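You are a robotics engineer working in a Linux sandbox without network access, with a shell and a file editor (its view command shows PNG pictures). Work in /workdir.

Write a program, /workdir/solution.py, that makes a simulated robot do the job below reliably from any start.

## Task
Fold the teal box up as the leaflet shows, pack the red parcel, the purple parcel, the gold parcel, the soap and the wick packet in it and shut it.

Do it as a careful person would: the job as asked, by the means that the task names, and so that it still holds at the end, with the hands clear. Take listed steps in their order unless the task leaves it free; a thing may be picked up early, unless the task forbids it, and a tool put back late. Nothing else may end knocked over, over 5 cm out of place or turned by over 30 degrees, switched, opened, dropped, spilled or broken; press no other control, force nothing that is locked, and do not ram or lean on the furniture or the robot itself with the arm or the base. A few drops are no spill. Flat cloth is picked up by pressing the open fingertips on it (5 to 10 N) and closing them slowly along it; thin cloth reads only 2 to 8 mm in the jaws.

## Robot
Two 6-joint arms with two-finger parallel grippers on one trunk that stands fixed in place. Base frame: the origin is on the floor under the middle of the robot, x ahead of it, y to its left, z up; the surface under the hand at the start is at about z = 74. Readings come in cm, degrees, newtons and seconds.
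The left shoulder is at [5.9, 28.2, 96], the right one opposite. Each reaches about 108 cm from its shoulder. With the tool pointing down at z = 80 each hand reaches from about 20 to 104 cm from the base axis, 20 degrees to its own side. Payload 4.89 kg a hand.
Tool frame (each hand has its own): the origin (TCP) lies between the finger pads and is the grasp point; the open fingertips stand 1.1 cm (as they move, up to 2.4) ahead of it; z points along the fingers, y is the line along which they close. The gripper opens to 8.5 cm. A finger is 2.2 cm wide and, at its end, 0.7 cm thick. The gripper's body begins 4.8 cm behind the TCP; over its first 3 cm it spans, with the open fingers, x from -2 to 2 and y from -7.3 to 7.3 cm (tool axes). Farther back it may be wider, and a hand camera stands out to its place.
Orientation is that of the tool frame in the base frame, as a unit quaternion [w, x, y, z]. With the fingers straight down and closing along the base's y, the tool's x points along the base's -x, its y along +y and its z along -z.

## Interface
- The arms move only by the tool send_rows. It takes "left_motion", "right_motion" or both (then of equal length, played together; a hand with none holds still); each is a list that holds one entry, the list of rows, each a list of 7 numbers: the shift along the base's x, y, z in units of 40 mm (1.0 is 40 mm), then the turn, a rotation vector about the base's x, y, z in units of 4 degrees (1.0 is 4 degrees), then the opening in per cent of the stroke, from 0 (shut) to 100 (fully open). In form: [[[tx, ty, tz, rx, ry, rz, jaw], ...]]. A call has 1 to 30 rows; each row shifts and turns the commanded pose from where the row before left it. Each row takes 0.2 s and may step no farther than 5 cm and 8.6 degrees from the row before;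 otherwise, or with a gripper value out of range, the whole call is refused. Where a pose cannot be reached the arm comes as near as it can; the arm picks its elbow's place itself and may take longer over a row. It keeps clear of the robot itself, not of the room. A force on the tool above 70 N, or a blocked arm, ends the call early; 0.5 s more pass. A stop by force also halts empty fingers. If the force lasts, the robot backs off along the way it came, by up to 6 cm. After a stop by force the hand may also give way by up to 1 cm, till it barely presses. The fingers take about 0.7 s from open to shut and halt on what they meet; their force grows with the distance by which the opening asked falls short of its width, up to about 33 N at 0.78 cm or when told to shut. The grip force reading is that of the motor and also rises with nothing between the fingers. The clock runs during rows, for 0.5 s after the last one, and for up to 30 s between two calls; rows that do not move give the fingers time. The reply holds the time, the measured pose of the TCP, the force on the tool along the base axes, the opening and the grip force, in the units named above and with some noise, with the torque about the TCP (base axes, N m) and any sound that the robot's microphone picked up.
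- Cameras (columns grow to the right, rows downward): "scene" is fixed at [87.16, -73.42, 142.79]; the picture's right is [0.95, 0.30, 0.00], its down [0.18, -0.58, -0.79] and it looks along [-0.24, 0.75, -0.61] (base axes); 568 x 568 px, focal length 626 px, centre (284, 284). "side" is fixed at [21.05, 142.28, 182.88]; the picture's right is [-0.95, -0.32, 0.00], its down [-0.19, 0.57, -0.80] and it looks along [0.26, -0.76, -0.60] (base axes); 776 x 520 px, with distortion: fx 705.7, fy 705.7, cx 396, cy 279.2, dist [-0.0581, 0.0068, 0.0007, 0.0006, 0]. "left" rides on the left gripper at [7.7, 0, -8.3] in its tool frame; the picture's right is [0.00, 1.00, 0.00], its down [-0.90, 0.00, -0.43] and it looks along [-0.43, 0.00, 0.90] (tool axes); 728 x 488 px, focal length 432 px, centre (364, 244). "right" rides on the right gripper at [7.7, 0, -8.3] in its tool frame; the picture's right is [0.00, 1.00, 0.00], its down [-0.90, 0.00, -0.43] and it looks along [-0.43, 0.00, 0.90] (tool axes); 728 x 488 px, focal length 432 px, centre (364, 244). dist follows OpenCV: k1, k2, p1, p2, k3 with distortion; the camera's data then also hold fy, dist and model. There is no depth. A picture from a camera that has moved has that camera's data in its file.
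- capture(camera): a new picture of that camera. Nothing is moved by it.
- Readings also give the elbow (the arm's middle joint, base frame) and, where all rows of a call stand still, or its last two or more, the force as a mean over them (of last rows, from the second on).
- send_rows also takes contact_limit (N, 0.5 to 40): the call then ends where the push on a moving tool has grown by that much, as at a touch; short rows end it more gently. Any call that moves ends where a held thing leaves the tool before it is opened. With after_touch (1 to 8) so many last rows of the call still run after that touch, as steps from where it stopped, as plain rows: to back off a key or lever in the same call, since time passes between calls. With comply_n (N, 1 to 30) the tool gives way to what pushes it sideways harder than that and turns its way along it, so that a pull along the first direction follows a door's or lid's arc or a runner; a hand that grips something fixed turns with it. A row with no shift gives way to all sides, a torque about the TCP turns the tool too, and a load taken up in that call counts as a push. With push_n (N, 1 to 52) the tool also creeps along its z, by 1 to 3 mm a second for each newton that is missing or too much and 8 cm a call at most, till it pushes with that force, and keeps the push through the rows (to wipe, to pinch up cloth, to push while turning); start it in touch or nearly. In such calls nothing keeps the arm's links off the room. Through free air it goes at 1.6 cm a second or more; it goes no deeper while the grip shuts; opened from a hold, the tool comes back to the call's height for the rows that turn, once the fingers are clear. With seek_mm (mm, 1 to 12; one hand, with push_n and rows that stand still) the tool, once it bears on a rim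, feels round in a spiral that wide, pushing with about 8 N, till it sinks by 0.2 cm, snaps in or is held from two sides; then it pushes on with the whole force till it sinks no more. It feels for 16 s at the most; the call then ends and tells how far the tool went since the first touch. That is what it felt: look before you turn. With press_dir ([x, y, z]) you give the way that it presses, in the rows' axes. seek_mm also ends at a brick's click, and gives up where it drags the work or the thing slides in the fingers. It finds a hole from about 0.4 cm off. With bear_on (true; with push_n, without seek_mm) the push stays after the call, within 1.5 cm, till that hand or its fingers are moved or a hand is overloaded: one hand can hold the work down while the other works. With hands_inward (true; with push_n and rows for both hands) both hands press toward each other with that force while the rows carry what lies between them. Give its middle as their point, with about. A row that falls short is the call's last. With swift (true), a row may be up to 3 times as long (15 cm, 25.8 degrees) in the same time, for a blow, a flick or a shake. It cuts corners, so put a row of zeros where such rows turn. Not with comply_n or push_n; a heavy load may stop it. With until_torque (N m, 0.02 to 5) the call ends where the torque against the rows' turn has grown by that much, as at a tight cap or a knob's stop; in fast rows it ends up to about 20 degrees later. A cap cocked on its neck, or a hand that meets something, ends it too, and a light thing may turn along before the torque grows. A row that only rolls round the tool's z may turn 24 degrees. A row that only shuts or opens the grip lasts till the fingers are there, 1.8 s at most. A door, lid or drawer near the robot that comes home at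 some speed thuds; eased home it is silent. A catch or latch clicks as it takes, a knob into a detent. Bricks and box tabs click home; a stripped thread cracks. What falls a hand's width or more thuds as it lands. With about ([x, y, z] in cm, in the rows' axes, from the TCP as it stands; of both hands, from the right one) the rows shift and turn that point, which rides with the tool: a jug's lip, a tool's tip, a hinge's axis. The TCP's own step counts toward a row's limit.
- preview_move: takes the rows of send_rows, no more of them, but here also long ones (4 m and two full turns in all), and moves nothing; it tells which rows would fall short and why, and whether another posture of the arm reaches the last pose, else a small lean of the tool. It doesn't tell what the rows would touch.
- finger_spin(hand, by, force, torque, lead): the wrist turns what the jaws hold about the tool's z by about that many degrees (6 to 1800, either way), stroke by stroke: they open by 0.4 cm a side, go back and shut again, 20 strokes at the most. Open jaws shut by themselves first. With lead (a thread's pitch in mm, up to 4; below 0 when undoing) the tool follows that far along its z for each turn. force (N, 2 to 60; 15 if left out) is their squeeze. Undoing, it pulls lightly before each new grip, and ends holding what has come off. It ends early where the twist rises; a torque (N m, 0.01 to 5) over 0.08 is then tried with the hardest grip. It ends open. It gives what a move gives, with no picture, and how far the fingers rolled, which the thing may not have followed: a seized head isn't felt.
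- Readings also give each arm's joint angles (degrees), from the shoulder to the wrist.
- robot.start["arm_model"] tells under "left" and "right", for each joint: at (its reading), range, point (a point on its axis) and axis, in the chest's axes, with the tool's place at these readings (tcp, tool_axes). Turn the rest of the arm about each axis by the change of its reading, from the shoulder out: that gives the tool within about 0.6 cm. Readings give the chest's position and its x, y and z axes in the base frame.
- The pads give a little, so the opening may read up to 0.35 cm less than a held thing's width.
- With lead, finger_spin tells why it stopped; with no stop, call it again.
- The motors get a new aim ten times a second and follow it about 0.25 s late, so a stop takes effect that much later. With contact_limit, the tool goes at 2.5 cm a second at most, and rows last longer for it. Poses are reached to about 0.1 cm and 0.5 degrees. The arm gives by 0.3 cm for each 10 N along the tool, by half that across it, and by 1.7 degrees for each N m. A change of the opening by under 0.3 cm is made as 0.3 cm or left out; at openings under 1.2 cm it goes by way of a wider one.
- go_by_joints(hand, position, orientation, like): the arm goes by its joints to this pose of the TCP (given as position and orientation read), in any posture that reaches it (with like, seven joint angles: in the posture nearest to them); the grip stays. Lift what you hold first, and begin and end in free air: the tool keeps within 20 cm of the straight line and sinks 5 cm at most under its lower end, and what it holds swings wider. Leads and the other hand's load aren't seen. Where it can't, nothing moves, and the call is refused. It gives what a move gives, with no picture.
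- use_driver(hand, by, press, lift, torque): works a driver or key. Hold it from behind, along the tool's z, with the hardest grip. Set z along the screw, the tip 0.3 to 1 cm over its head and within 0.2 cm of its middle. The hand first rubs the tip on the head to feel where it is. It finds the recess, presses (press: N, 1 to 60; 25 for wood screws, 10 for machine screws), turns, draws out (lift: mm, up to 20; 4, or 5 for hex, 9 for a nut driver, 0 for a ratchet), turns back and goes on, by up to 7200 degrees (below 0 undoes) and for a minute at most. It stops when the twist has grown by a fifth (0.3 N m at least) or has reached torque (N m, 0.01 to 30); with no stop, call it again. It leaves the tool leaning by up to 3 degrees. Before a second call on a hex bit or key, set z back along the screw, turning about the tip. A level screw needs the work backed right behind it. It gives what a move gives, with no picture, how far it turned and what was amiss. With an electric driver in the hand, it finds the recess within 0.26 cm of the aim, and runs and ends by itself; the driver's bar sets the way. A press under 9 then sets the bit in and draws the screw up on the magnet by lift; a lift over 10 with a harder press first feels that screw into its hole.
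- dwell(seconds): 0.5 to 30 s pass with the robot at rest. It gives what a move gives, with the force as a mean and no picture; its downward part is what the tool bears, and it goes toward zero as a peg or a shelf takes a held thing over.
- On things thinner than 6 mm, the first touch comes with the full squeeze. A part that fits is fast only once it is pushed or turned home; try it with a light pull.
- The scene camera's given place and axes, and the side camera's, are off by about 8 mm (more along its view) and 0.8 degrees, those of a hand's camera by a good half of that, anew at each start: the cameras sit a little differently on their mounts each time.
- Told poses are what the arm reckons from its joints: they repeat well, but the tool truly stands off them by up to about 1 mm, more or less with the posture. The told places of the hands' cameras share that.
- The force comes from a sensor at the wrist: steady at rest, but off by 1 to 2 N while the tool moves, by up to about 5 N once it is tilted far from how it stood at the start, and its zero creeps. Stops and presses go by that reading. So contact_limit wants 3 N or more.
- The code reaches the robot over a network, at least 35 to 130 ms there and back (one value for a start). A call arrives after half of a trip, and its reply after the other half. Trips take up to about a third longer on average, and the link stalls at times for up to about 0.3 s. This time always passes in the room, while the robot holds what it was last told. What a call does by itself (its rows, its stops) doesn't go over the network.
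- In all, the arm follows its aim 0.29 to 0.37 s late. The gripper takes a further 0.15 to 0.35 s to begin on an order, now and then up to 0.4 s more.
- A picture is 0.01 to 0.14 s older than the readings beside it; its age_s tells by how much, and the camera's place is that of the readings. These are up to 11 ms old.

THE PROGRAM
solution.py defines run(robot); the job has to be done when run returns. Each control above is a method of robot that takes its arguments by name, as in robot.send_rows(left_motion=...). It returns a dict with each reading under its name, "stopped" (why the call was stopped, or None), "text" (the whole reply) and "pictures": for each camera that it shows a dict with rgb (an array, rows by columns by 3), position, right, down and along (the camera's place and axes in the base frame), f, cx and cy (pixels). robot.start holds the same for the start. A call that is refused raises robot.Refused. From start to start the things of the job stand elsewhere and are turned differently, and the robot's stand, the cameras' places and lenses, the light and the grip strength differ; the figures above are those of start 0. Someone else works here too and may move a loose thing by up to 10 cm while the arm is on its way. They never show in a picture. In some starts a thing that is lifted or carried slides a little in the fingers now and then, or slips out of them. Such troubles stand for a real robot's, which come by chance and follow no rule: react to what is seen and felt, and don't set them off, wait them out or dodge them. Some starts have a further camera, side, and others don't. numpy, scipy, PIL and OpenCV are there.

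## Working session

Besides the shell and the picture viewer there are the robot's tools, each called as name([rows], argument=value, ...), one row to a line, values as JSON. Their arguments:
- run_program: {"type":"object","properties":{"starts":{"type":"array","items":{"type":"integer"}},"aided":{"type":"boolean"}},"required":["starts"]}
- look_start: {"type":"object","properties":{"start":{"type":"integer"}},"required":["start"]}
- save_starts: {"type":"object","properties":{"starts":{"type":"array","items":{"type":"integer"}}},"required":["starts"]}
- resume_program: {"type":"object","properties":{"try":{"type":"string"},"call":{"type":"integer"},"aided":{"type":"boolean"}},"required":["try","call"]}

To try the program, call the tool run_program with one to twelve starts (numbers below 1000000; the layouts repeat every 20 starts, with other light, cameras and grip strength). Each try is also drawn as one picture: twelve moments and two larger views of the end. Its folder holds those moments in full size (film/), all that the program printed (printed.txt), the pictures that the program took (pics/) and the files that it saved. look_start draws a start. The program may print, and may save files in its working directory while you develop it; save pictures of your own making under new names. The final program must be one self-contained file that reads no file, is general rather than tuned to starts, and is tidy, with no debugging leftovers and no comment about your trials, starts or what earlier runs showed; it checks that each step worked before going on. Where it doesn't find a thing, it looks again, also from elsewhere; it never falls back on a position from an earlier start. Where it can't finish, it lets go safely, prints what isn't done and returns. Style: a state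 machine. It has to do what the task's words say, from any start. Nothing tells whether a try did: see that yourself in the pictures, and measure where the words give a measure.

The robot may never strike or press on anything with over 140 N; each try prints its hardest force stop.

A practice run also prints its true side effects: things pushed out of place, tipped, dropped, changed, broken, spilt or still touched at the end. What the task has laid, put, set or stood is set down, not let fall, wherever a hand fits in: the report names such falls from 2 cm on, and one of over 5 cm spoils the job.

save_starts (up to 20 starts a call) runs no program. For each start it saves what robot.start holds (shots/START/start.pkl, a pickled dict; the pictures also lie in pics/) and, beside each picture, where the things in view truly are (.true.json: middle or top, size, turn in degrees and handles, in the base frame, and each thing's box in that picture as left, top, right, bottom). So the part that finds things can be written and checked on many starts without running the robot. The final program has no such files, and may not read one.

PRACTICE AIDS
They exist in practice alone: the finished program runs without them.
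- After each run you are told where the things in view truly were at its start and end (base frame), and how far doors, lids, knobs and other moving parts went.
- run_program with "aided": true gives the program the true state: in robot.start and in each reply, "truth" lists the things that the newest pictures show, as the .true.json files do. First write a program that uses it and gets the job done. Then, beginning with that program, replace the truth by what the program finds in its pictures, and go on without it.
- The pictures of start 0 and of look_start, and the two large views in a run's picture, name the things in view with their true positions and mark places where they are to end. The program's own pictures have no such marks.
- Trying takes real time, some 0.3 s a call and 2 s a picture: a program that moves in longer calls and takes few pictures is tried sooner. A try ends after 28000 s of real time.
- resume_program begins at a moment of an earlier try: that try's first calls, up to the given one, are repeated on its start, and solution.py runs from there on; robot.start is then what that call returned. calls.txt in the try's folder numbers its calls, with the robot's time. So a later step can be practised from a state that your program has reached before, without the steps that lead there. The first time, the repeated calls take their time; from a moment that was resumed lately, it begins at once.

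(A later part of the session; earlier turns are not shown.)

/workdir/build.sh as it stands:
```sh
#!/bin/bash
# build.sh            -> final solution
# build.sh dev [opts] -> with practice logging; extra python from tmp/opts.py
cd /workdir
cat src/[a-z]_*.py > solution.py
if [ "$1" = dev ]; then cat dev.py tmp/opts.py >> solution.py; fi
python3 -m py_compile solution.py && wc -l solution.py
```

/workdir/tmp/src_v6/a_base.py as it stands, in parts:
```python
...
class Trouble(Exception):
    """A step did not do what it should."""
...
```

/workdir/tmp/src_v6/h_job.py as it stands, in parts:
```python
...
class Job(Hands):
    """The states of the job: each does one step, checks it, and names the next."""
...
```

run_program(starts=[188,189,190,191,192,193,194,195,196,197], aided=false)

```text
start 188: the program ran to its end; ended at 787 s after 310 calls; force stops 0; side effects: none; picture: runs/081_start188/film.png
truly, at the start (base frame, cm): teal box middle [68.1, -6.7, 74.1], turned 9.0 degrees; red parcel middle [58.9, -43.1, 75.7], turned 25.0 degrees; teal box inside top [68.1, -6.6, 74.3], turned 9.0 degrees; purple parcel middle [77.7, -46.6, 75.7], turned 28.0 degrees; gold parcel middle [62.3, 40.9, 75.7], turned -58.0 degrees; soap middle [88.9, -39.7, 75.5], turned 145.0 degrees; wick packet middle [88.4, 46.4, 75.5], turned 68.0 degrees; teal box left lid wing middle [50.8, 15.9, 74.1], turned to 0.0 degrees (shut 90.0, open 0.0); teal box lid middle [64.3, 17.7, 74.1], turned to 0.0 degrees (shut 90.0, open 0.0); teal box left back ear middle [51.8, 3.4, 74.1], turned to 0.0 degrees (shut 90.0, open 0.0); teal box lid flap middle [62.6, 29.2, 74.1], turned to 0.0 degrees (shut 90.0, open 0.0); teal box back wall middle [66.2,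 5.7, 74.1], turned to -0.0 degrees (shut 90.0, open 0.0); teal box inner wall middle [70.9, -24.7, 74.1], turned to 0.0 degrees (shut 90.0, open 0.0); teal box wall top middle [70.5, -22.0, 74.1], turned to -0.0 degrees (shut 90.0, open 0.0); teal box front wall middle [70.1, -19.2, 74.1], turned to -0.0 degrees (shut 90.0, open 0.0); teal box left front ear middle [55.7, -21.6, 74.1], turned to 0.0 degrees (shut 90.0, open 0.0)
truly, at the end (base frame, cm): teal box middle [69.3, -8.3, 74.1], turned 7.0 degrees; red parcel middle [76.5, -9.6, 76.0], turned 96.0 degrees; teal box inside top [69.3, -8.1, 74.3], turned 7.0 degrees; purple parcel middle [69.6, -10.5, 76.0], turned 96.0 degrees; gold parcel middle [62.5, -11.3, 76.0], turned -83.0 degrees; soap middle [73.2, -2.0, 75.8], turned -173.0 degrees; wick packet middle [64.2, -2.9, 75.8], turned 7.0 degrees; teal box wall top middle [70.5, -18.1, 79.1], turned to 82.2 degrees (shut 90.0, open 0.0); teal box left front ear middle [61.3, -19.1, 76.6], turned to 89.6 degrees (shut 90.0, open 0.0); teal box front wall middle [70.6, -18.4, 76.6], turned to 89.5 degrees (shut 90.0, open 0.0); teal box inner wall middle [70.5, -17.7, 76.7], turned to 96.9 degrees (shut 90.0, open 0.0); teal box lid flap middle [70.4, -16.9, 76.4], turned to 102.6 degrees (shut 90.0, open 0.0); teal box right front ear middle [79.7, -16.9, 76.6], turned to 89.6 degrees (shut 90.0, open 0.0); teal box lid middle [69.3, -7.8, 78.7], turned to 91.3 degrees (shut 90.0, open 0.0); teal box left lid wing middle [57.6, -9.5, 76.8], turned to 87.8 degrees (shut 90.0, open 0.0); teal box left side middle [57.3, -9.7, 76.6], turned to 89.6 degrees (shut 90.0, open 0.0)
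truly, parts that move: teal box left lid wing turns from 90 (shut) to 0 (open) degrees: 0 at the start, 0 to 101.7 on the way, 87.8 at the end; teal box lid turns from 90 (shut) to 0 (open) degrees: 0 at the start, 0 to 91.3 on the way, 91.3 at the end; teal box left back ear turns from 90 (shut) to 0 (open) degrees: 0 at the start, -28.1 to 162.6 on the way, 95.8 at the end; teal box lid flap turns from 90 (shut) to 0 (open) degrees: 0 at the start, 0 to 172 on the way, 102.6 at the end; teal box back wall turns from 90 (shut) to 0 (open) degrees: -0 at the start, -0.3 to 90.7 on the way, 90.7 at the end; teal box inner wall turns from 90 (shut) to 0 (open) degrees: 0 at the start, 0 to 108 on the way, 96.9 at the end; teal box wall top turns from 90 (shut) to 0 (open) degrees: -0 at the start, -0 to 98.2 on the way, 82.2 at the end; teal box front wall turns from 90 (shut) to 0 (open) degrees: -0 at the start, -0 to 92.2 on the way, 89.5 at the end

start 189: the program ran to its end; ended at 852 s after 326 calls; force stops 0; side effects: none; picture: runs/081_start189/film.png
truly, at the start (base frame, cm): teal box middle [61.0, 1.2, 74.1], turned 6.0 degrees; red parcel middle [62.3, -33.0, 75.7], turned -156.0 degrees; teal box inside top [61.0, 1.4, 74.3], turned 6.0 degrees; purple parcel middle [90.0, -32.2, 75.7], turned -59.0 degrees; gold parcel middle [58.2, 51.7, 75.7], turned -176.0 degrees; soap middle [50.5, -38.0, 75.5], turned -162.0 degrees; wick packet middle [86.0, 41.6, 75.5], turned 153.0 degrees; teal box left front ear middle [47.7, -12.9, 74.1], turned to 0.0 degrees (shut 90.0, open 0.0); teal box inner wall middle [62.7, -16.9, 74.1], turned to 0.0 degrees (shut 90.0, open 0.0); teal box wall top middle [62.5, -14.1, 74.1],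 turned to -0.0 degrees (shut 90.0, open 0.0); teal box front wall middle [62.2, -11.4, 74.1], turned to -0.0 degrees (shut 90.0, open 0.0); teal box right lid wing middle [72.1, 27.5, 74.1], turned to 0.0 degrees (shut 90.0, open 0.0); teal box left side middle [46.4, -0.2, 74.1], turned to 0.0 degrees (shut 90.0, open 0.0); teal box lid middle [58.6, 25.8, 74.1], turned to 0.0 degrees (shut 90.0, open 0.0); teal box right back ear middle [74.3, 15.1, 74.1], turned to 0.0 degrees (shut 90.0, open 0.0); teal box back wall middle [59.7, 13.8, 74.1], turned to -0.0 degrees (shut 90.0, open 0.0)
truly, at the end (base frame, cm): teal box middle [61.6, -0.2, 74.1], turned 4.0 degrees; red parcel middle [68.6, -1.8, 76.0], turned -86.0 degrees; teal box inside top [61.6, -0.1, 74.3], turned 4.0 degrees; purple parcel middle [61.7, -2.3, 76.0], turned -86.0 degrees; gold parcel middle [54.7, -3.0, 76.0], turned 94.0 degrees; soap middle [65.7, 6.0, 75.8], turned -177.0 degrees; wick packet middle [56.7, 5.2, 75.8], turned -176.0 degrees; teal box wall top middle [62.3, -10.1, 79.1], turned to 84.1 degrees (shut 90.0, open 0.0); teal box left front ear middle [53.1, -10.7, 76.6], turned to 89.6 degrees (shut 90.0, open 0.0); teal box front wall middle [62.3, -10.4, 76.6], turned to 89.4 degrees (shut 90.0, open 0.0); teal box inner wall middle [62.2, -9.7, 76.7], turned to 95.0 degrees (shut 90.0, open 0.0); teal box lid flap middle [62.2, -8.9, 76.5], turned to 102.7 degrees (shut 90.0, open 0.0); teal box right front ear middle [71.5, -9.4, 76.6], turned to 89.6 degrees (shut 90.0, open 0.0); teal box lid middle [61.6, 0.2, 78.7], turned to 91.1 degrees (shut 90.0, open 0.0); teal box left lid wing middle [49.8, -0.9, 76.8], turned to 87.8 degrees (shut 90.0, open 0.0); teal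 box left side middle [49.5, -1.1, 76.6], turned to 89.6 degrees (shut 90.0, open 0.0)
truly, parts that move: teal box left front ear turns from 90 (shut) to 0 (open) degrees: 0 at the start, -50.8 to 150.5 on the way, 89.6 at the end; teal box inner wall turns from 90 (shut) to 0 (open) degrees: 0 at the start, 0 to 108.3 on the way, 95 at the end; teal box wall top turns from 90 (shut) to 0 (open) degrees: -0 at the start, -0 to 98.5 on the way, 84.1 at the end; teal box front wall turns from 90 (shut) to 0 (open) degrees: -0 at the start, -0 to 91 on the way, 89.4 at the end; teal box right lid wing turns from 90 (shut) to 0 (open) degrees: 0 at the start, 0 to 168.8 on the way, 99.7 at the end; teal box left side turns from 90 (shut) to 0 (open) degrees: 0 at the start, 0 to 152.3 on the way, 89.6 at the end; teal box lid turns from 90 (shut) to 0 (open) degrees: 0 at the start, -2.7 to 91.1 on the way, 91.1 at the end; teal box right back ear turns from 90 (shut) to 0 (open) degrees: 0 at the start, -27.9 to 164.4 on the way, 96.7 at the end

start 190: the program ran to its end; ended at 813 s after 315 calls; force stops 0; side effects: none; picture: runs/081_start190/film.png
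truly, at the start (base frame, cm): teal box middle [73.7, -3.0, 74.1], turned 16.0 degrees; red parcel middle [57.7, -40.6, 75.7], turned -128.0 degrees; teal box inside top [73.7, -2.9, 74.3], turned 16.0 degrees; purple parcel middle [82.1, -36.2, 75.7], turned 82.0 degrees; gold parcel middle [59.3, 46.1, 75.7], turned -11.0 degrees; soap middle [97.5, -24.4, 75.5], turned -169.0 degrees; wick packet middle [82.8, 48.3, 75.5], turned 136.0 degrees; teal box left lid wing middle [53.6, 17.2, 74.1], turned to 0.0 degrees (shut 90.0, open 0.0); teal box left front ear middle [63.3, -19.4, 74.1], turned to 0.0 degrees (shut 90.0, open 0.0); teal box inner wall middle [78.8, -20.5, 74.1], turned to 0.0 degrees (shut 90.0, open 0.0); teal box left back ear middle [56.2, 4.9, 74.1], turned to 0.0 degrees (shut 90.0, open 0.0); teal box wall top middle [78.0, -17.8, 74.1], turned to -0.0 degrees (shut 90.0, open 0.0); teal box lid middle [66.8, 20.7, 74.1], turned to 0.0 degrees (shut 90.0, open 0.0); teal box front wall middle [77.3, -15.2, 74.1], turned to -0.0 degrees (shut 90.0, open 0.0); teal box lid flap middle [63.6, 31.9, 74.1], turned to 0.0 degrees (shut 90.0, open 0.0); teal box back wall middle [70.2, 9.1, 74.1], turned to -0.0 degrees (shut 90.0, open 0.0)
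truly, at the end (base frame, cm): teal box middle [70.2, -7.7, 74.1], turned 16.0 degrees; red parcel middle [77.4, -7.7, 76.0], turned -74.0 degrees; teal box inside top [70.2, -7.5, 74.3], turned 16.0 degrees; purple parcel middle [70.8, -9.7, 76.0], turned 105.0 degrees; gold parcel middle [64.1, -11.6, 76.0], turned -74.0 degrees; soap middle [72.8, -0.8, 75.8], turned -165.0 degrees; wick packet middle [64.3, -3.2, 75.8], turned -164.0 degrees; teal box wall top middle [73.0, -17.2, 79.1], turned to 83.6 degrees (shut 90.0, open 0.0); teal box left front ear middle [64.1, -19.7, 76.6], turned to 89.6 degrees (shut 90.0, open 0.0); teal box front wall middle [73.1, -17.5, 76.6], turned to 89.4 degrees (shut 90.0, open 0.0); teal box inner wall middle [72.9, -16.8, 76.7], turned to 95.5 degrees (shut 90.0, open 0.0); teal box lid flap middle [72.7, -16.1, 76.6], turned to 102.5 degrees (shut 90.0, open 0.0); teal box right front ear middle [81.9, -14.6, 76.6], turned to 89.6 degrees (shut 90.0, open 0.0); teal box lid middle [70.1, -7.3, 78.8], turned to 90.7 degrees (shut 90.0, open 0.0); teal box left lid wing middle [58.9, -10.8, 76.9], turned to 87.8 degrees (shut 90.0, open 0.0); teal box left side middle [58.6, -11.1, 76.6], turned to 89.4 degrees (shut 90.0, open 0.0)
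truly, parts that move: teal box left lid wing turns from 90 (shut) to 0 (open) degrees: 0 at the start, 0 to 98.4 on the way, 87.8 at the end; teal box left front ear turns from 90 (shut) to 0 (open) degrees: 0 at the start, -27.9 to 148.2 on the way, 89.6 at the end; teal box inner wall turns from 90 (shut) to 0 (open) degrees: 0 at the start, 0 to 106.3 on the way, 95.5 at the end; teal box left back ear turns from 90 (shut) to 0 (open) degrees: 0 at the start, -27.9 to 162.4 on the way, 95.5 at the end; teal box wall top turns from 90 (shut) to 0 (open) degrees: -0 at the start, -0 to 98.1 on the way, 83.6 at the end; teal box lid turns from 90 (shut) to 0 (open) degrees: 0 at the start, -2.7 to 90.7 on the way, 90.7 at the end; teal box front wall turns from 90 (shut) to 0 (open) degrees: -0 at the start, -0 to 91.7 on the way, 89.4 at the end; teal box lid flap turns from 90 (shut) to 0 (open) degrees: 0 at the start, 0 to 172 on the way, 102.5 at the end

start 191: the program ran to its end; ended at 825 s after 314 calls; force stops 0; side effects: none; picture: runs/081_start191/film.png
truly, at the start (base frame, cm): teal box middle [73.5, 5.8, 74.1], turned -15.0 degrees; red parcel middle [57.8, -21.2, 75.7], turned 82.0 degrees; teal box inside top [73.5, 6.0, 74.3], turned -15.0 degrees; purple parcel middle [71.1, -31.4, 75.7], turned 120.0 degrees; gold parcel middle [57.7, 45.6, 75.7], turned -87.0 degrees; soap middle [85.6, -20.1, 75.5], turned -134.0 degrees; wick packet middle [76.6, 54.4, 75.5], turned -119.0 degrees; teal box left lid wing middle [66.7, 33.5, 74.1], turned to 0.0 degrees (shut 90.0, open 0.0); teal box inner wall middle [68.8, -11.7, 74.1], turned to 0.0 degrees (shut 90.0, open 0.0); teal box lid flap middle [82.7, 41.0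, 74.1], turned to 0.0 degrees (shut 90.0, open 0.0); teal box lid middle [79.8, 29.7, 74.1], turned to 0.0 degrees (shut 90.0, open 0.0); teal box wall top middle [69.5, -9.1, 74.1], turned to -0.0 degrees (shut 90.0, open 0.0); teal box left front ear middle [56.1, -2.8, 74.1], turned to 0.0 degrees (shut 90.0, open 0.0); teal box front wall middle [70.2, -6.4, 74.1], turned to -0.0 degrees (shut 90.0, open 0.0); teal box left back ear middle [62.5, 21.7, 74.1], turned to 0.0 degrees (shut 90.0, open 0.0); teal box back wall middle [76.7, 18.0, 74.1], turned to -0.0 degrees (shut 90.0, open 0.0)
truly, at the end (base frame, cm): teal box middle [69.6, 3.0, 74.1], turned -18.0 degrees; purple parcel middle [69.0, 1.1, 76.0], turned 72.0 degrees; gold parcel middle [62.2, 3.1, 76.0], turned -108.0 degrees; soap middle [75.8, 7.4, 75.8], turned 162.0 degrees; wick packet middle [67.2, 9.9, 75.8], turned 162.0 degrees; teal box wall top middle [66.6, -6.4, 79.1], turned to 83.7 degrees (shut 90.0, open 0.0); teal box left front ear middle [57.8, -3.6, 76.6], turned to 89.6 degrees (shut 90.0, open 0.0); teal box front wall middle [66.5, -6.7, 76.6], turned to 89.4 degrees (shut 90.0, open 0.0); teal box inner wall middle [66.7, -6.1, 76.7], turned to 95.4 degrees (shut 90.0, open 0.0); teal box lid flap middle [67.0, -5.3, 76.5], turned to 102.4 degrees (shut 90.0, open 0.0); teal box right front ear middle [75.4, -9.3, 76.6], turned to 89.6 degrees (shut 90.0, open 0.0); teal box lid middle [69.8, 3.4, 78.7], turned to 91.1 degrees (shut 90.0, open 0.0); teal box left lid wing middle [58.5, 6.7, 76.8], turned to 87.8 degrees (shut 90.0, open 0.0); teal box left side middle [58.0, 6.7, 76.6], turned to 89.6 degrees (shut 90.0, open 0.0); teal box right lid wing middle [80.5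, -0.4, 76.8], turned to 99.0 degrees (shut 90.0, open 0.0); teal box right side middle [81.2, -0.8, 76.6], turned to 89.5 degrees (shut 90.0, open 0.0)
truly, parts that move: teal box left lid wing turns from 90 (shut) to 0 (open) degrees: 0 at the start, 0 to 100.8 on the way, 87.8 at the end; teal box inner wall turns from 90 (shut) to 0 (open) degrees: 0 at the start, 0 to 107.4 on the way, 95.4 at the end; teal box lid flap turns from 90 (shut) to 0 (open) degrees: 0 at the start, 0 to 172 on the way, 102.4 at the end; teal box lid turns from 90 (shut) to 0 (open) degrees: 0 at the start, -2.7 to 91.1 on the way, 91.1 at the end; teal box wall top turns from 90 (shut) to 0 (open) degrees: -0 at the start, -0 to 98.4 on the way, 83.7 at the end; teal box left front ear turns from 90 (shut) to 0 (open) degrees: 0 at the start, -38.8 to 149.4 on the way, 89.6 at the end; teal box front wall turns from 90 (shut) to 0 (open) degrees: -0 at the start, -0 to 91.4 on the way, 89.4 at the end; teal box left back ear turns from 90 (shut) to 0 (open) degrees: 0 at the start, -38.8 to 163.5 on the way, 96.2 at the end

start 192: the program ran to its end; ended at 814 s after 314 calls; force stops 0; side effects: none; picture: runs/081_start192/film.png
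truly, at the start (base frame, cm): teal box middle [69.1, 0.7, 74.1], turned 5.0 degrees; red parcel middle [55.5, -41.0, 75.7], turned -162.0 degrees; teal box inside top [69.1, 0.8, 74.3], turned 5.0 degrees; purple parcel middle [78.3, -39.0, 75.7], turned 39.0 degrees; gold parcel middle [72.1, 55.5, 75.7], turned 20.0 degrees; soap middle [66.2, -27.3, 75.5], turned -39.0 degrees; wick packet middle [82.0, 44.7, 75.5], turned -23.0 degrees; teal box left lid wing middle [53.2, 24.3, 74.1], turned to 0.0 degrees (shut 90.0, open 0.0); teal box left back ear middle [53.4, 11.8, 74.1], turned to 0.0 degrees (shut 90.0, open 0.0); teal box lid middle [66.8, 25.3, 74.1], turned to 0.0 degrees (shut 90.0, open 0.0); teal box back wall middle [67.9, 13.2, 74.1], turned to -0.0 degrees (shut 90.0, open 0.0); teal box inner wall middle [70.8, -17.4, 74.1], turned to 0.0 degrees (shut 90.0, open 0.0); teal box lid flap middle [65.7, 36.9, 74.1], turned to 0.0 degrees (shut 90.0, open 0.0); teal box wall top middle [70.6, -14.7, 74.1], turned to -0.0 degrees (shut 90.0, open 0.0); teal box front wall middle [70.3, -11.9, 74.1], turned to -0.0 degrees (shut 90.0, open 0.0); teal box left front ear middle [55.8, -13.4, 74.1], turned to 0.0 degrees (shut 90.0, open 0.0)
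truly, at the end (base frame, cm): teal box middle [66.9, -1.2, 74.1], turned 1.0 degrees; red parcel middle [73.9, -3.4, 76.0], turned -89.0 degrees; teal box inside top [66.9, -1.0, 74.3], turned 1.0 degrees; purple parcel middle [66.8, -3.6, 76.0], turned 91.0 degrees; gold parcel middle [59.8, -3.4, 76.0], turned 91.0 degrees; soap middle [71.1, 4.6, 75.8], turned 2.0 degrees; wick packet middle [62.2, 4.6, 75.8], turned 1.0 degrees; teal box wall top middle [67.1, -11.1, 79.1], turned to 84.3 degrees (shut 90.0, open 0.0); teal box left front ear middle [57.9, -11.3, 76.6], turned to 89.6 degrees (shut 90.0, open 0.0); teal box front wall middle [67.1, -11.4, 76.6], turned to 89.4 degrees (shut 90.0, open 0.0); teal box inner wall middle [67.1, -10.7, 76.7], turned to 94.9 degrees (shut 90.0, open 0.0); teal box lid flap middle [67.1, -9.9, 76.6], turned to 102.6 degrees (shut 90.0, open 0.0); teal box right front ear middle [76.4, -10.8, 76.6], turned to 89.6 degrees (shut 90.0, open 0.0); teal box lid middle [66.9, -0.8, 78.8], turned to 90.8 degrees (shut 90.0, open 0.0); teal box left lid wing middle [55.1, -1.3, 76.9], turned to 87.8 degrees (shut 90.0, open 0.0); teal box left side middle [54.7, -1.5, 76.6], turned to 89.5 degrees (shut 90.0, open 0.0)
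truly, parts that move: teal box left lid wing turns from 90 (shut) to 0 (open) degrees: 0 at the start, 0 to 103.9 on the way, 87.8 at the end; teal box left back ear turns from 90 (shut) to 0 (open) degrees: 0 at the start, -34.4 to 162.4 on the way, 95.8 at the end; teal box lid turns from 90 (shut) to 0 (open) degrees: 0 at the start, -2.7 to 90.8 on the way, 90.8 at the end; teal box back wall turns from 90 (shut) to 0 (open) degrees: -0 at the start, -0.4 to 90.7 on the way, 90.7 at the end; teal box inner wall turns from 90 (shut) to 0 (open) degrees: 0 at the start, 0 to 107.9 on the way, 94.9 at the end; teal box lid flap turns from 90 (shut) to 0 (open) degrees: 0 at the start, 0 to 172 on the way, 102.6 at the end; teal box wall top turns from 90 (shut) to 0 (open) degrees: -0 at the start, -0 to 98.3 on the way, 84.3 at the end; teal box front wall turns from 90 (shut) to 0 (open) degrees: -0 at the start, -0 to 91.5 on the way, 89.4 at the end

start 193: the program ran to its end; ended at 825 s after 318 calls; force stops 0; side effects: none; picture: runs/081_start193/film.png
truly, at the start (base frame, cm): teal box middle [68.2, -8.3, 74.1], turned 5.0 degrees; red parcel middle [52.5, -35.7, 75.7], turned -100.0 degrees; teal box inside top [68.1, -8.1, 74.3], turned 5.0 degrees; purple parcel middle [78.7, -38.7, 75.7], turned -29.0 degrees; gold parcel middle [55.1, 41.6, 75.7], turned 159.0 degrees; soap middle [67.1, -34.2, 75.5], turned 179.0 degrees; wick packet middle [70.5, 45.8, 75.5], turned 150.0 degrees; teal box inner wall middle [69.6, -26.4, 74.1], turned to 0.0 degrees (shut 90.0, open 0.0); teal box lid flap middle [65.2, 28.0, 74.1], turned to 0.0 degrees (shut 90.0, open 0.0); teal box wall top middle [69.4, -23.7, 74.1], turned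 to -0.0 degrees (shut 90.0, open 0.0); teal box lid middle [66.2, 16.3, 74.1], turned to 0.0 degrees (shut 90.0, open 0.0); teal box left lid wing middle [52.6, 15.6, 74.1], turned to 0.0 degrees (shut 90.0, open 0.0); teal box front wall middle [69.2, -20.9, 74.1], turned to -0.0 degrees (shut 90.0, open 0.0); teal box left front ear middle [54.6, -22.2, 74.1], turned to 0.0 degrees (shut 90.0, open 0.0); teal box right lid wing middle [79.7, 17.8, 74.1], turned to 0.0 degrees (shut 90.0, open 0.0); teal box back wall middle [67.2, 4.3, 74.1], turned to -0.0 degrees (shut 90.0, open 0.0)
truly, at the end (base frame, cm): teal box middle [67.4, -8.3, 74.1], turned 4.0 degrees; red parcel middle [74.4, -9.8, 76.0], turned -87.0 degrees; teal box inside top [67.4, -8.1, 74.3], turned 4.0 degrees; purple parcel middle [67.5, -10.3, 76.0], turned -87.0 degrees; gold parcel middle [60.5, -10.9, 76.0], turned 93.0 degrees; soap middle [71.4, -2.3, 75.8], turned -176.0 degrees; wick packet middle [62.5, -2.7, 75.8], turned -176.0 degrees; teal box wall top middle [68.0, -18.1, 79.1], turned to 82.8 degrees (shut 90.0, open 0.0); teal box left front ear middle [58.8, -18.7, 76.6], turned to 89.6 degrees (shut 90.0, open 0.0); teal box front wall middle [68.1, -18.4, 76.6], turned to 89.5 degrees (shut 90.0, open 0.0); teal box inner wall middle [68.0, -17.7, 76.7], turned to 96.3 degrees (shut 90.0, open 0.0); teal box lid flap middle [68.0, -16.9, 76.5], turned to 102.6 degrees (shut 90.0, open 0.0); teal box right front ear middle [77.3, -17.5, 76.6], turned to 89.6 degrees (shut 90.0, open 0.0); teal box lid middle [67.4, -7.8, 78.8], turned to 91.0 degrees (shut 90.0, open 0.0); teal box left lid wing middle [55.6, -8.9, 76.8], turned to 87.8 degrees (shut 90.0, open 0.0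); teal box left side middle [55.2, -9.1, 76.6], turned to 89.5 degrees (shut 90.0, open 0.0)
truly, parts that move: teal box inner wall turns from 90 (shut) to 0 (open) degrees: 0 at the start, 0 to 108.3 on the way, 96.3 at the end; teal box lid flap turns from 90 (shut) to 0 (open) degrees: 0 at the start, 0 to 172 on the way, 102.6 at the end; teal box wall top turns from 90 (shut) to 0 (open) degrees: -0 at the start, -0 to 97.6 on the way, 82.8 at the end; teal box lid turns from 90 (shut) to 0 (open) degrees: 0 at the start, -2.7 to 91 on the way, 91 at the end; teal box left lid wing turns from 90 (shut) to 0 (open) degrees: 0 at the start, 0 to 98.2 on the way, 87.8 at the end; teal box front wall turns from 90 (shut) to 0 (open) degrees: -0 at the start, -0 to 91.4 on the way, 89.5 at the end; teal box left front ear turns from 90 (shut) to 0 (open) degrees: 0 at the start, -39.7 to 149.4 on the way, 89.6 at the end; teal box right lid wing turns from 90 (shut) to 0 (open) degrees: 0 at the start, 0 to 167.2 on the way, 98.7 at the end

start 194: the program ran to its end; ended at 906 s after 368 calls; force stops 0; side effects: none; picture: runs/081_start194/film.png
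truly, at the start (base frame, cm): teal box middle [64.6, -12.9, 74.1], turned 9.0 degrees; red parcel middle [52.1, -44.9, 75.7], turned -174.0 degrees; teal box inside top [64.6, -12.7, 74.3], turned 9.0 degrees; purple parcel middle [64.1, -44.7, 75.7], turned 72.0 degrees; gold parcel middle [57.1, 40.6, 75.7], turned -111.0 degrees; soap middle [89.5, -38.7, 75.5], turned -51.0 degrees; wick packet middle [75.9, 31.4, 75.5], turned -142.0 degrees; teal box lid middle [60.7, 11.5, 74.1], turned to 0.0 degrees (shut 90.0, open 0.0); teal box left lid wing middle [47.1, 9.7, 74.1], turned to 0.0 degrees (shut 90.0, open 0.0); teal box lid flap middle [58.8, 23.0, 74.1], turned to 0.0 degrees (shut 90.0, open 0.0); teal box left front ear middle [52.3, -27.8, 74.1], turned to 0.0 degrees (shut 90.0, open 0.0); teal box inner wall middle [67.6, -30.8, 74.1], turned to 0.0 degrees (shut 90.0, open 0.0); teal box wall top middle [67.1, -28.1, 74.1], turned to -0.0 degrees (shut 90.0, open 0.0); teal box front wall middle [66.7, -25.3, 74.1], turned to -0.0 degrees (shut 90.0, open 0.0); teal box back wall middle [62.6, -0.4, 74.1], turned to -0.0 degrees (shut 90.0, open 0.0); teal box left back ear middle [48.2, -2.8, 74.1], turned to 0.0 degrees (shut 90.0, open 0.0)
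truly, at the end (base frame, cm): teal box middle [65.4, -14.4, 74.1], turned 7.0 degrees; red parcel middle [72.7, -15.7, 76.0], turned 97.0 degrees; teal box inside top [65.4, -14.2, 74.3], turned 7.0 degrees; purple parcel middle [65.6, -16.6, 76.0], turned 97.0 degrees; gold parcel middle [58.6, -17.3, 76.0], turned -84.0 degrees; soap middle [69.2, -8.0, 75.8], turned 7.0 degrees; wick packet middle [60.2, -8.9, 75.8], turned -173.0 degrees; teal box wall top middle [66.6, -24.2, 79.1], turned to 83.3 degrees (shut 90.0, open 0.0); teal box left front ear middle [57.4, -25.3, 76.6], turned to 89.6 degrees (shut 90.0, open 0.0); teal box front wall middle [66.7, -24.5, 76.6], turned to 89.5 degrees (shut 90.0, open 0.0); teal box inner wall middle [66.6, -23.8, 76.7], turned to 95.8 degrees (shut 90.0, open 0.0); teal box lid flap middle [66.5, -23.0, 76.4], turned to 102.6 degrees (shut 90.0, open 0.0); teal box right front ear middle [75.8, -23.0, 76.6], turned to 89.6 degrees (shut 90.0, open 0.0); teal box lid middle [65.4, -13.9, 78.7], turned to 91.3 degrees (shut 90.0, open 0.0); teal box left side middle [53.4, -15.8, 76.6], turned to 89.6 degrees (shut 90.0, open 0.0); teal box left lid wing middle [53.7, -15.6, 76.8], turned to 87.8 degrees (shut 90.0, open 0.0)
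truly, parts that move: teal box lid turns from 90 (shut) to 0 (open) degrees: 0 at the start, -2.7 to 91.3 on the way, 91.3 at the end; teal box left lid wing turns from 90 (shut) to 0 (open) degrees: 0 at the start, 0 to 98.7 on the way, 87.8 at the end; teal box lid flap turns from 90 (shut) to 0 (open) degrees: 0 at the start, 0 to 172 on the way, 102.6 at the end; teal box left front ear turns from 90 (shut) to 0 (open) degrees: 0 at the start, -30 to 150 on the way, 89.6 at the end; teal box inner wall turns from 90 (shut) to 0 (open) degrees: 0 at the start, 0 to 109.7 on the way, 95.8 at the end; teal box wall top turns from 90 (shut) to 0 (open) degrees: -0 at the start, -0 to 98 on the way, 83.3 at the end; teal box front wall turns from 90 (shut) to 0 (open) degrees: -0 at the start, -0 to 91.8 on the way, 89.5 at the end; teal box back wall turns from 90 (shut) to 0 (open) degrees: -0 at the start, -1 to 90.7 on the way, 90.7 at the end

start 195: the program ran to its end; ended at 856 s after 328 calls; force stops 0; side effects: none; picture: runs/081_start195/film.png
truly, at the start (base frame, cm): teal box middle [65.8, -12.6, 74.1], turned -11.0 degrees; red parcel middle [56.9, -39.1, 75.7], turned -24.0 degrees; teal box inside top [65.9, -12.4, 74.3], turned -11.0 degrees; purple parcel middle [62.7, -50.4, 75.7], turned -152.0 degrees; gold parcel middle [82.9, 30.8, 75.7], turned 180.0 degrees; soap middle [83.8, -41.1, 75.5], turned -144.0 degrees; wick packet middle [50.2, 21.6, 75.5], turned -39.0 degrees; teal box inner wall middle [62.3, -30.4, 74.1], turned to 0.0 degrees (shut 90.0, open 0.0); teal box wall top middle [62.8, -27.7, 74.1], turned to -0.0 degrees (shut 90.0, open 0.0); teal box left lid wing middle [57.3, 14.7, 74.1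], turned to 0.0 degrees (shut 90.0, open 0.0); teal box left back ear middle [53.9, 2.6, 74.1], turned to 0.0 degrees (shut 90.0, open 0.0); teal box front wall middle [63.4, -25.0, 74.1], turned to -0.0 degrees (shut 90.0, open 0.0); teal box left front ear middle [49.0, -22.2, 74.1], turned to 0.0 degrees (shut 90.0, open 0.0); teal box lid middle [70.6, 11.7, 74.1], turned to 0.0 degrees (shut 90.0, open 0.0); teal box back wall middle [68.3, -0.2, 74.1], turned to -0.0 degrees (shut 90.0, open 0.0); teal box left side middle [51.5, -9.7, 74.1], turned to 0.0 degrees (shut 90.0, open 0.0)
truly, at the end (base frame, cm): teal box middle [58.4, -20.9, 74.1], turned -18.0 degrees; red parcel middle [64.5, -24.9, 76.0], turned -108.0 degrees; teal box inside top [58.4, -20.7, 74.3], turned -18.0 degrees; purple parcel middle [57.6, -23.0, 76.0], turned -108.0 degrees; gold parcel middle [50.9, -20.7, 76.0], turned -108.0 degrees; soap middle [64.5, -16.5, 75.8], turned 162.0 degrees; wick packet middle [55.7, -14.0, 75.8], turned -18.0 degrees; teal box wall top middle [55.4, -30.3, 79.1], turned to 83.0 degrees (shut 90.0, open 0.0); teal box left front ear middle [46.6, -27.4, 76.6], turned to 89.6 degrees (shut 90.0, open 0.0); teal box front wall middle [55.3, -30.6, 76.6], turned to 89.5 degrees (shut 90.0, open 0.0); teal box inner wall middle [55.5, -29.9, 76.7], turned to 96.1 degrees (shut 90.0, open 0.0); teal box lid flap middle [55.7, -29.2, 76.5], turned to 102.5 degrees (shut 90.0, open 0.0); teal box right front ear middle [64.2, -33.1, 76.6], turned to 89.6 degrees (shut 90.0, open 0.0); teal box lid middle [58.5, -20.5, 78.7], turned to 91.1 degrees (shut 90.0, open 0.0); teal box left lid wing middle [47.2, -17.1, 76.8], turned to 87.8 degrees (shut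 90.0, open 0.0); teal box left side middle [46.8, -17.2, 76.6], turned to 89.6 degrees (shut 90.0, open 0.0)
truly, parts that move: teal box inner wall turns from 90 (shut) to 0 (open) degrees: 0 at the start, 0 to 107.9 on the way, 96.1 at the end; teal box wall top turns from 90 (shut) to 0 (open) degrees: -0 at the start, -0 to 98.3 on the way, 83 at the end; teal box left lid wing turns from 90 (shut) to 0 (open) degrees: 0 at the start, 0 to 100 on the way, 87.8 at the end; teal box left back ear turns from 90 (shut) to 0 (open) degrees: 0 at the start, -40.1 to 162.9 on the way, 96.4 at the end; teal box front wall turns from 90 (shut) to 0 (open) degrees: -0 at the start, -0 to 90.5 on the way, 89.5 at the end; teal box left front ear turns from 90 (shut) to 0 (open) degrees: 0 at the start, -40.2 to 150.9 on the way, 89.6 at the end; teal box lid turns from 90 (shut) to 0 (open) degrees: 0 at the start, -2.7 to 91.1 on the way, 91.1 at the end; teal box back wall turns from 90 (shut) to 0 (open) degrees: -0 at the start, -0.9 to 90.7 on the way, 90.7 at the end

start 196: the program ran to its end; ended at 837 s after 314 calls; force stops 0; side effects: none; picture: runs/081_start196/film.png
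truly, at the start (base frame, cm): teal box middle [60.6, -21.2, 74.1], turned -9.0 degrees; red parcel middle [53.5, -52.8, 75.7], turned 50.0 degrees; teal box inside top [60.6, -21.0, 74.3], turned -9.0 degrees; purple parcel middle [63.9, -50.6, 75.7], turned 105.0 degrees; gold parcel middle [49.6, 30.6, 75.7], turned -165.0 degrees; soap middle [73.9, -56.9, 75.5], turned 52.0 degrees; wick packet middle [50.7, 21.3, 75.5], turned -18.0 degrees; teal box inner wall middle [57.7, -39.1, 74.1], turned to 0.0 degrees (shut 90.0, open 0.0); teal box wall top middle [58.1, -36.4, 74.1], turned to -0.0 degrees (shut 90.0, open 0.0); teal box front wall middle [58.5, -33.7, 74.1], turned to -0.0 degrees (shut 90.0, open 0.0); teal box left lid wing middle [51.2, 5.7, 74.1], turned to 0.0 degrees (shut 90.0, open 0.0); teal box lid middle [64.6, 3.2, 74.1], turned to 0.0 degrees (shut 90.0, open 0.0); teal box right front ear middle [72.9, -36.1, 74.1], turned to 0.0 degrees (shut 90.0, open 0.0); teal box left back ear middle [48.2, -6.4, 74.1], turned to 0.0 degrees (shut 90.0, open 0.0); teal box back wall middle [62.6, -8.7, 74.1], turned to -0.0 degrees (shut 90.0, open 0.0); teal box lid flap middle [66.5, 14.7, 74.1], turned to 0.0 degrees (shut 90.0, open 0.0)
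truly, at the end (base frame, cm): teal box middle [60.3, -21.4, 74.1], turned -12.0 degrees; red parcel middle [66.5, -24.8, 76.0], turned 78.0 degrees; teal box inside top [60.3, -21.2, 74.3], turned -12.0 degrees; purple parcel middle [59.6, -23.4, 76.0], turned 77.0 degrees; gold parcel middle [52.8, -22.0, 76.0], turned -103.0 degrees; soap middle [65.9, -16.6, 75.8], turned -13.0 degrees; wick packet middle [57.0, -14.8, 75.8], turned -12.0 degrees; teal box wall top middle [58.1, -31.0, 79.1], turned to 83.3 degrees (shut 90.0, open 0.0); teal box left front ear middle [49.1, -29.0, 76.6], turned to 89.6 degrees (shut 90.0, open 0.0); teal box front wall middle [58.1, -31.3, 76.6], turned to 89.5 degrees (shut 90.0, open 0.0); teal box inner wall middle [58.2, -30.6, 76.7], turned to 95.8 degrees (shut 90.0, open 0.0); teal box lid flap middle [58.4, -29.9, 76.6], turned to 102.5 degrees (shut 90.0, open 0.0); teal box right front ear middle [67.2, -33.0, 76.6], turned to 89.6 degrees (shut 90.0, open 0.0); teal box lid middle [60.3, -20.9, 78.8], turned to 90.8 degrees (shut 90.0, open 0.0); teal box left lid wing middle [48.8, -18.7, 76.9], turned to 87.8 degrees (shut 90.0, open 0.0); teal box left side middle [48.4, -18.8, 76.6], turned to 89.5 degrees (shut 90.0, open 0.0)
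truly, parts that move: teal box inner wall turns from 90 (shut) to 0 (open) degrees: 0 at the start, 0 to 107.3 on the way, 95.8 at the end; teal box wall top turns from 90 (shut) to 0 (open) degrees: -0 at the start, -0 to 98.3 on the way, 83.3 at the end; teal box front wall turns from 90 (shut) to 0 (open) degrees: -0 at the start, -0 to 90.5 on the way, 89.5 at the end; teal box left lid wing turns from 90 (shut) to 0 (open) degrees: 0 at the start, 0 to 99.6 on the way, 87.8 at the end; teal box lid turns from 90 (shut) to 0 (open) degrees: 0 at the start, -2.7 to 90.8 on the way, 90.8 at the end; teal box right front ear turns from 90 (shut) to 0 (open) degrees: 0 at the start, -29.2 to 148.9 on the way, 89.6 at the end; teal box left back ear turns from 90 (shut) to 0 (open) degrees: 0 at the start, -31.4 to 163.7 on the way, 96.5 at the end; teal box back wall turns from 90 (shut) to 0 (open) degrees: -0 at the start, -0.3 to 90.7 on the way, 90.7 at the end

start 197: the program ran to its end; ended at 809 s after 275 calls; force stops 0; side effects: none; picture: runs/081_start197/film.png
truly, at the start (base frame, cm): teal box middle [62.0, -1.0, 74.1], turned 7.0 degrees; red parcel middle [52.3, -31.0, 75.7], turned -146.0 degrees; teal box inside top [62.0, -0.9, 74.3], turned 7.0 degrees; purple parcel middle [65.2, -30.9, 75.7], turned -73.0 degrees; gold parcel middle [53.4, 52.4, 75.7], turned 72.0 degrees; soap middle [81.1, -22.6, 75.5], turned 7.0 degrees; wick packet middle [86.4, 35.3, 75.5], turned 79.0 degrees; teal box lid middle [58.9, 23.5, 74.1], turned to 0.0 degrees (shut 90.0, open 0.0); teal box lid flap middle [57.5, 35.1, 74.1], turned to 0.0 degrees (shut 90.0, open 0.0); teal box left front ear middle [49.1, -15.5, 74.1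], turned to 0.0 degrees (shut 90.0, open 0.0); teal box left lid wing middle [45.4, 22.1, 74.1], turned to 0.0 degrees (shut 90.0, open 0.0); teal box inner wall middle [64.3, -19.0, 74.1], turned to 0.0 degrees (shut 90.0, open 0.0); teal box wall top middle [63.9, -16.3, 74.1], turned to -0.0 degrees (shut 90.0, open 0.0); teal box front wall middle [63.6, -13.6, 74.1], turned to -0.0 degrees (shut 90.0, open 0.0); teal box back wall middle [60.4, 11.5, 74.1], turned to -0.0 degrees (shut 90.0, open 0.0); teal box right lid wing middle [72.4, 25.5, 74.1], turned to 0.0 degrees (shut 90.0, open 0.0)
truly, at the end (base frame, cm): teal box middle [61.3, 1.2, 74.1], turned 7.0 degrees; red parcel middle [52.3, -31.0, 75.7], turned -146.0 degrees; teal box inside top [61.3, 1.4, 74.3], turned 7.0 degrees; purple parcel middle [65.2, -30.9, 75.7], turned -73.0 degrees; gold parcel middle [53.4, 52.4, 75.7], turned 72.0 degrees; soap middle [81.1, -22.6, 75.5], turned 7.0 degrees; wick packet middle [86.4, 35.3, 75.5], turned 79.0 degrees; teal box back wall middle [59.8, 13.7, 74.2], turned to 0.0 degrees (shut 90.0, open 0.0); teal box right side middle [73.5, 2.7, 76.6], turned to 87.0 degrees (shut 90.0, open 0.0); teal box right back ear middle [72.6, 15.2, 76.6], turned to -13.5 degrees (shut 90.0, open 0.0); teal box left side middle [46.8, -0.6, 74.2], turned to 0.6 degrees (shut 90.0, open 0.0); teal box front wall middle [62.9, -11.3, 74.2], turned to 0.1 degrees (shut 90.0, open 0.0); teal box left back ear middle [45.3, 11.9, 74.2], turned to 0.1 degrees (shut 90.0, open 0.0); teal box left front ear middle [48.4, -13.3, 74.2], turned to -0.0 degrees (shut 90.0, open 0.0); teal box wall top middle [63.3, -14.1, 74.2], turned to -0.0 degrees (shut 90.0, open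 0.0); teal box right front ear middle [75.8, -9.7, 76.6], turned to -13.5 degrees (shut 90.0, open 0.0)
truly, parts that move: teal box lid turns from 90 (shut) to 0 (open) degrees: 0 at the start, 0 to 0 on the way, 0 at the end; teal box lid flap turns from 90 (shut) to 0 (open) degrees: 0 at the start, 0 to 0 on the way, 0 at the end; teal box left front ear turns from 90 (shut) to 0 (open) degrees: 0 at the start, 0 to 0 on the way, -0 at the end; teal box left lid wing turns from 90 (shut) to 0 (open) degrees: 0 at the start, 0 to 0 on the way, 0 at the end; teal box inner wall turns from 90 (shut) to 0 (open) degrees: 0 at the start, 0 to 0 on the way, -0 at the end; teal box wall top turns from 90 (shut) to 0 (open) degrees: -0 at the start, -0 to -0 on the way, -0 at the end; teal box front wall turns from 90 (shut) to 0 (open) degrees: -0 at the start, -0 to 0.1 on the way, 0.1 at the end; teal box back wall turns from 90 (shut) to 0 (open) degrees: -0 at the start, -0 to 0.1 on the way, 0 at the end
Not done: the steps from "fold sides" on, since a side does not stay up.
```

View /workdir/runs/081_start197/film.png

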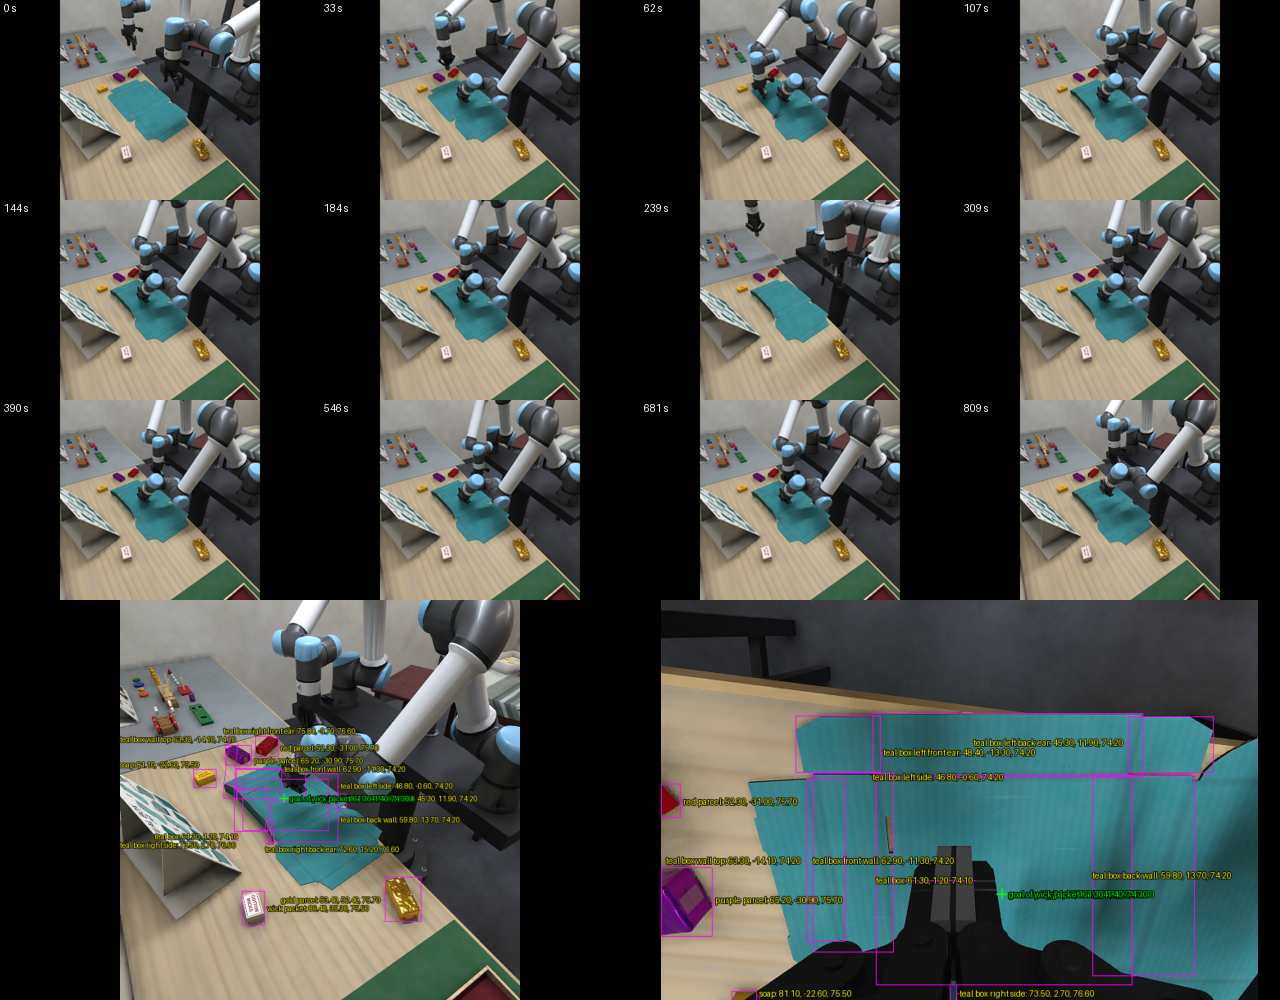

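```bash
cd /workdir; cp solution.py tmp/final_v6.py; ls runs/081_start197 runs/081_start197/pics | head -60; sed -n 1,75p runs/081_start197/calls.txt | cut -c1-200
```

```text
runs/081_start197:
calls.txt
film
film.png
pics
printed.txt
solution.py

runs/081_start197/pics:
000_left.json
000_left.png
000_right.json
000_right.png
000_scene.json
000_scene.png
000_side.json
000_side.png
002_left.json
002_left.png
003_right.json
003_right.png
006_left.json
006_left.png
007_right.json
007_right.png
009_left.json
009_left.png
010_right.json
010_right.png
014_right.json
014_right.png
022_right.json
022_right.png
055_right.json
055_right.png
072_right.json
072_right.png
087_right.json
087_right.png
104_left.json
104_left.png
105_right.json
105_right.png
108_left.json
108_left.png
109_right.json
109_right.png
111_left.json
111_left.png
112_right.json
112_right.png
115_right.json
115_right.png
122_right.json
122_right.png
136_right.json
136_right.png
151_right.json
151_right.png
164_right.json
1 2.3 s send_rows
2 2.4 s capture
3 2.5 s capture
4 8.8 s send_rows
5 8.9 s capture
6 9.0 s capture
7 13.3 s send_rows
8 13.4 s capture
9 13.5 s capture
10 18.4 s send_rows
11 22.5 s send_rows
12 22.6 s capture
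13 27.1 s send_rows
14 29.4 s send_rows
15 31.5 s send_rows
16 33.2 s send_rows
17 34.9 s send_rows
18 34.9 s capture
19 39.5 s send_rows
20 41.8 s send_rows
21 43.5 s send_rows
22 45.6 s send_rows
23 47.5 s send_rows
24 49.0 s send_rows
25 55.7 s send_rows
26 62.4 s send_rows
27 66.7 s send_rows
28 68.5 s send_rows
29 71.7 s send_rows
30 75.4 s send_rows
31 77.6 s send_rows
32 79.3 s send_rows
33 81.6 s send_rows
34 83.9 s send_rows
35 85.4 s send_rows
36 92.1 s send_rows
37 98.8 s send_rows
38 103.4 s send_rows
39 106.9 s send_rows
40 111.0 s send_rows
41 111.1 s capture
42 116.0 s send_rows
43 118.3 s send_rows
44 120.0 s send_rows
45 122.1 s send_rows
46 124.4 s send_rows
47 125.9 s send_rows
48 132.6 s send_rows
49 139.3 s send_rows
50 143.6 s send_rows
51 147.1 s send_rows
52 151.2 s send_rows
53 151.2 s capture
54 156.2 s send_rows
55 158.5 s send_rows
56 160.2 s send_rows
57 162.3 s send_rows
58 164.3 s send_rows
59 165.8 s send_rows
60 172.5 s send_rows
61 179.2 s send_rows
62 183.5 s send_rows
63 187.0 s send_rows
64 191.1 s send_rows
65 191.2 s capture
66 196.0 s send_rows
67 198.3 s send_rows
68 200.0 s send_rows
69 202.1 s send_rows
70 204.2 s send_rows
71 205.9 s send_rows
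72 212.6 s send_rows
73 219.3 s send_rows
74 223.6 s send_rows
75 227.1 s send_rows
```

```bash
cd /workdir && python3 tools.py 081_start197 2 1.0 022_right 009_left 010_right 055_right && cat > tmp/opts.py <<'EOF'
MAX_FAIL=1
DWELL=0.5
VERBOSE=('fold_sides',)
STOP_AT='fold_front_ears'
_fs = Job.fold_short
def fs(self, hand, name, *a, **k):
    print('FOLD', name)
    fs.n += 1
    if fs.n > 2: raise Trouble('enough')
    return _fs(self, hand, name, *a, **k)
fs.n = 0
Job.fold_short = fs
EOF
./build.sh dev
```

```text
runs/081_start197 ['022_right.png', '009_left.png', '010_right.png', '055_right.png']
1645 solution.py
```

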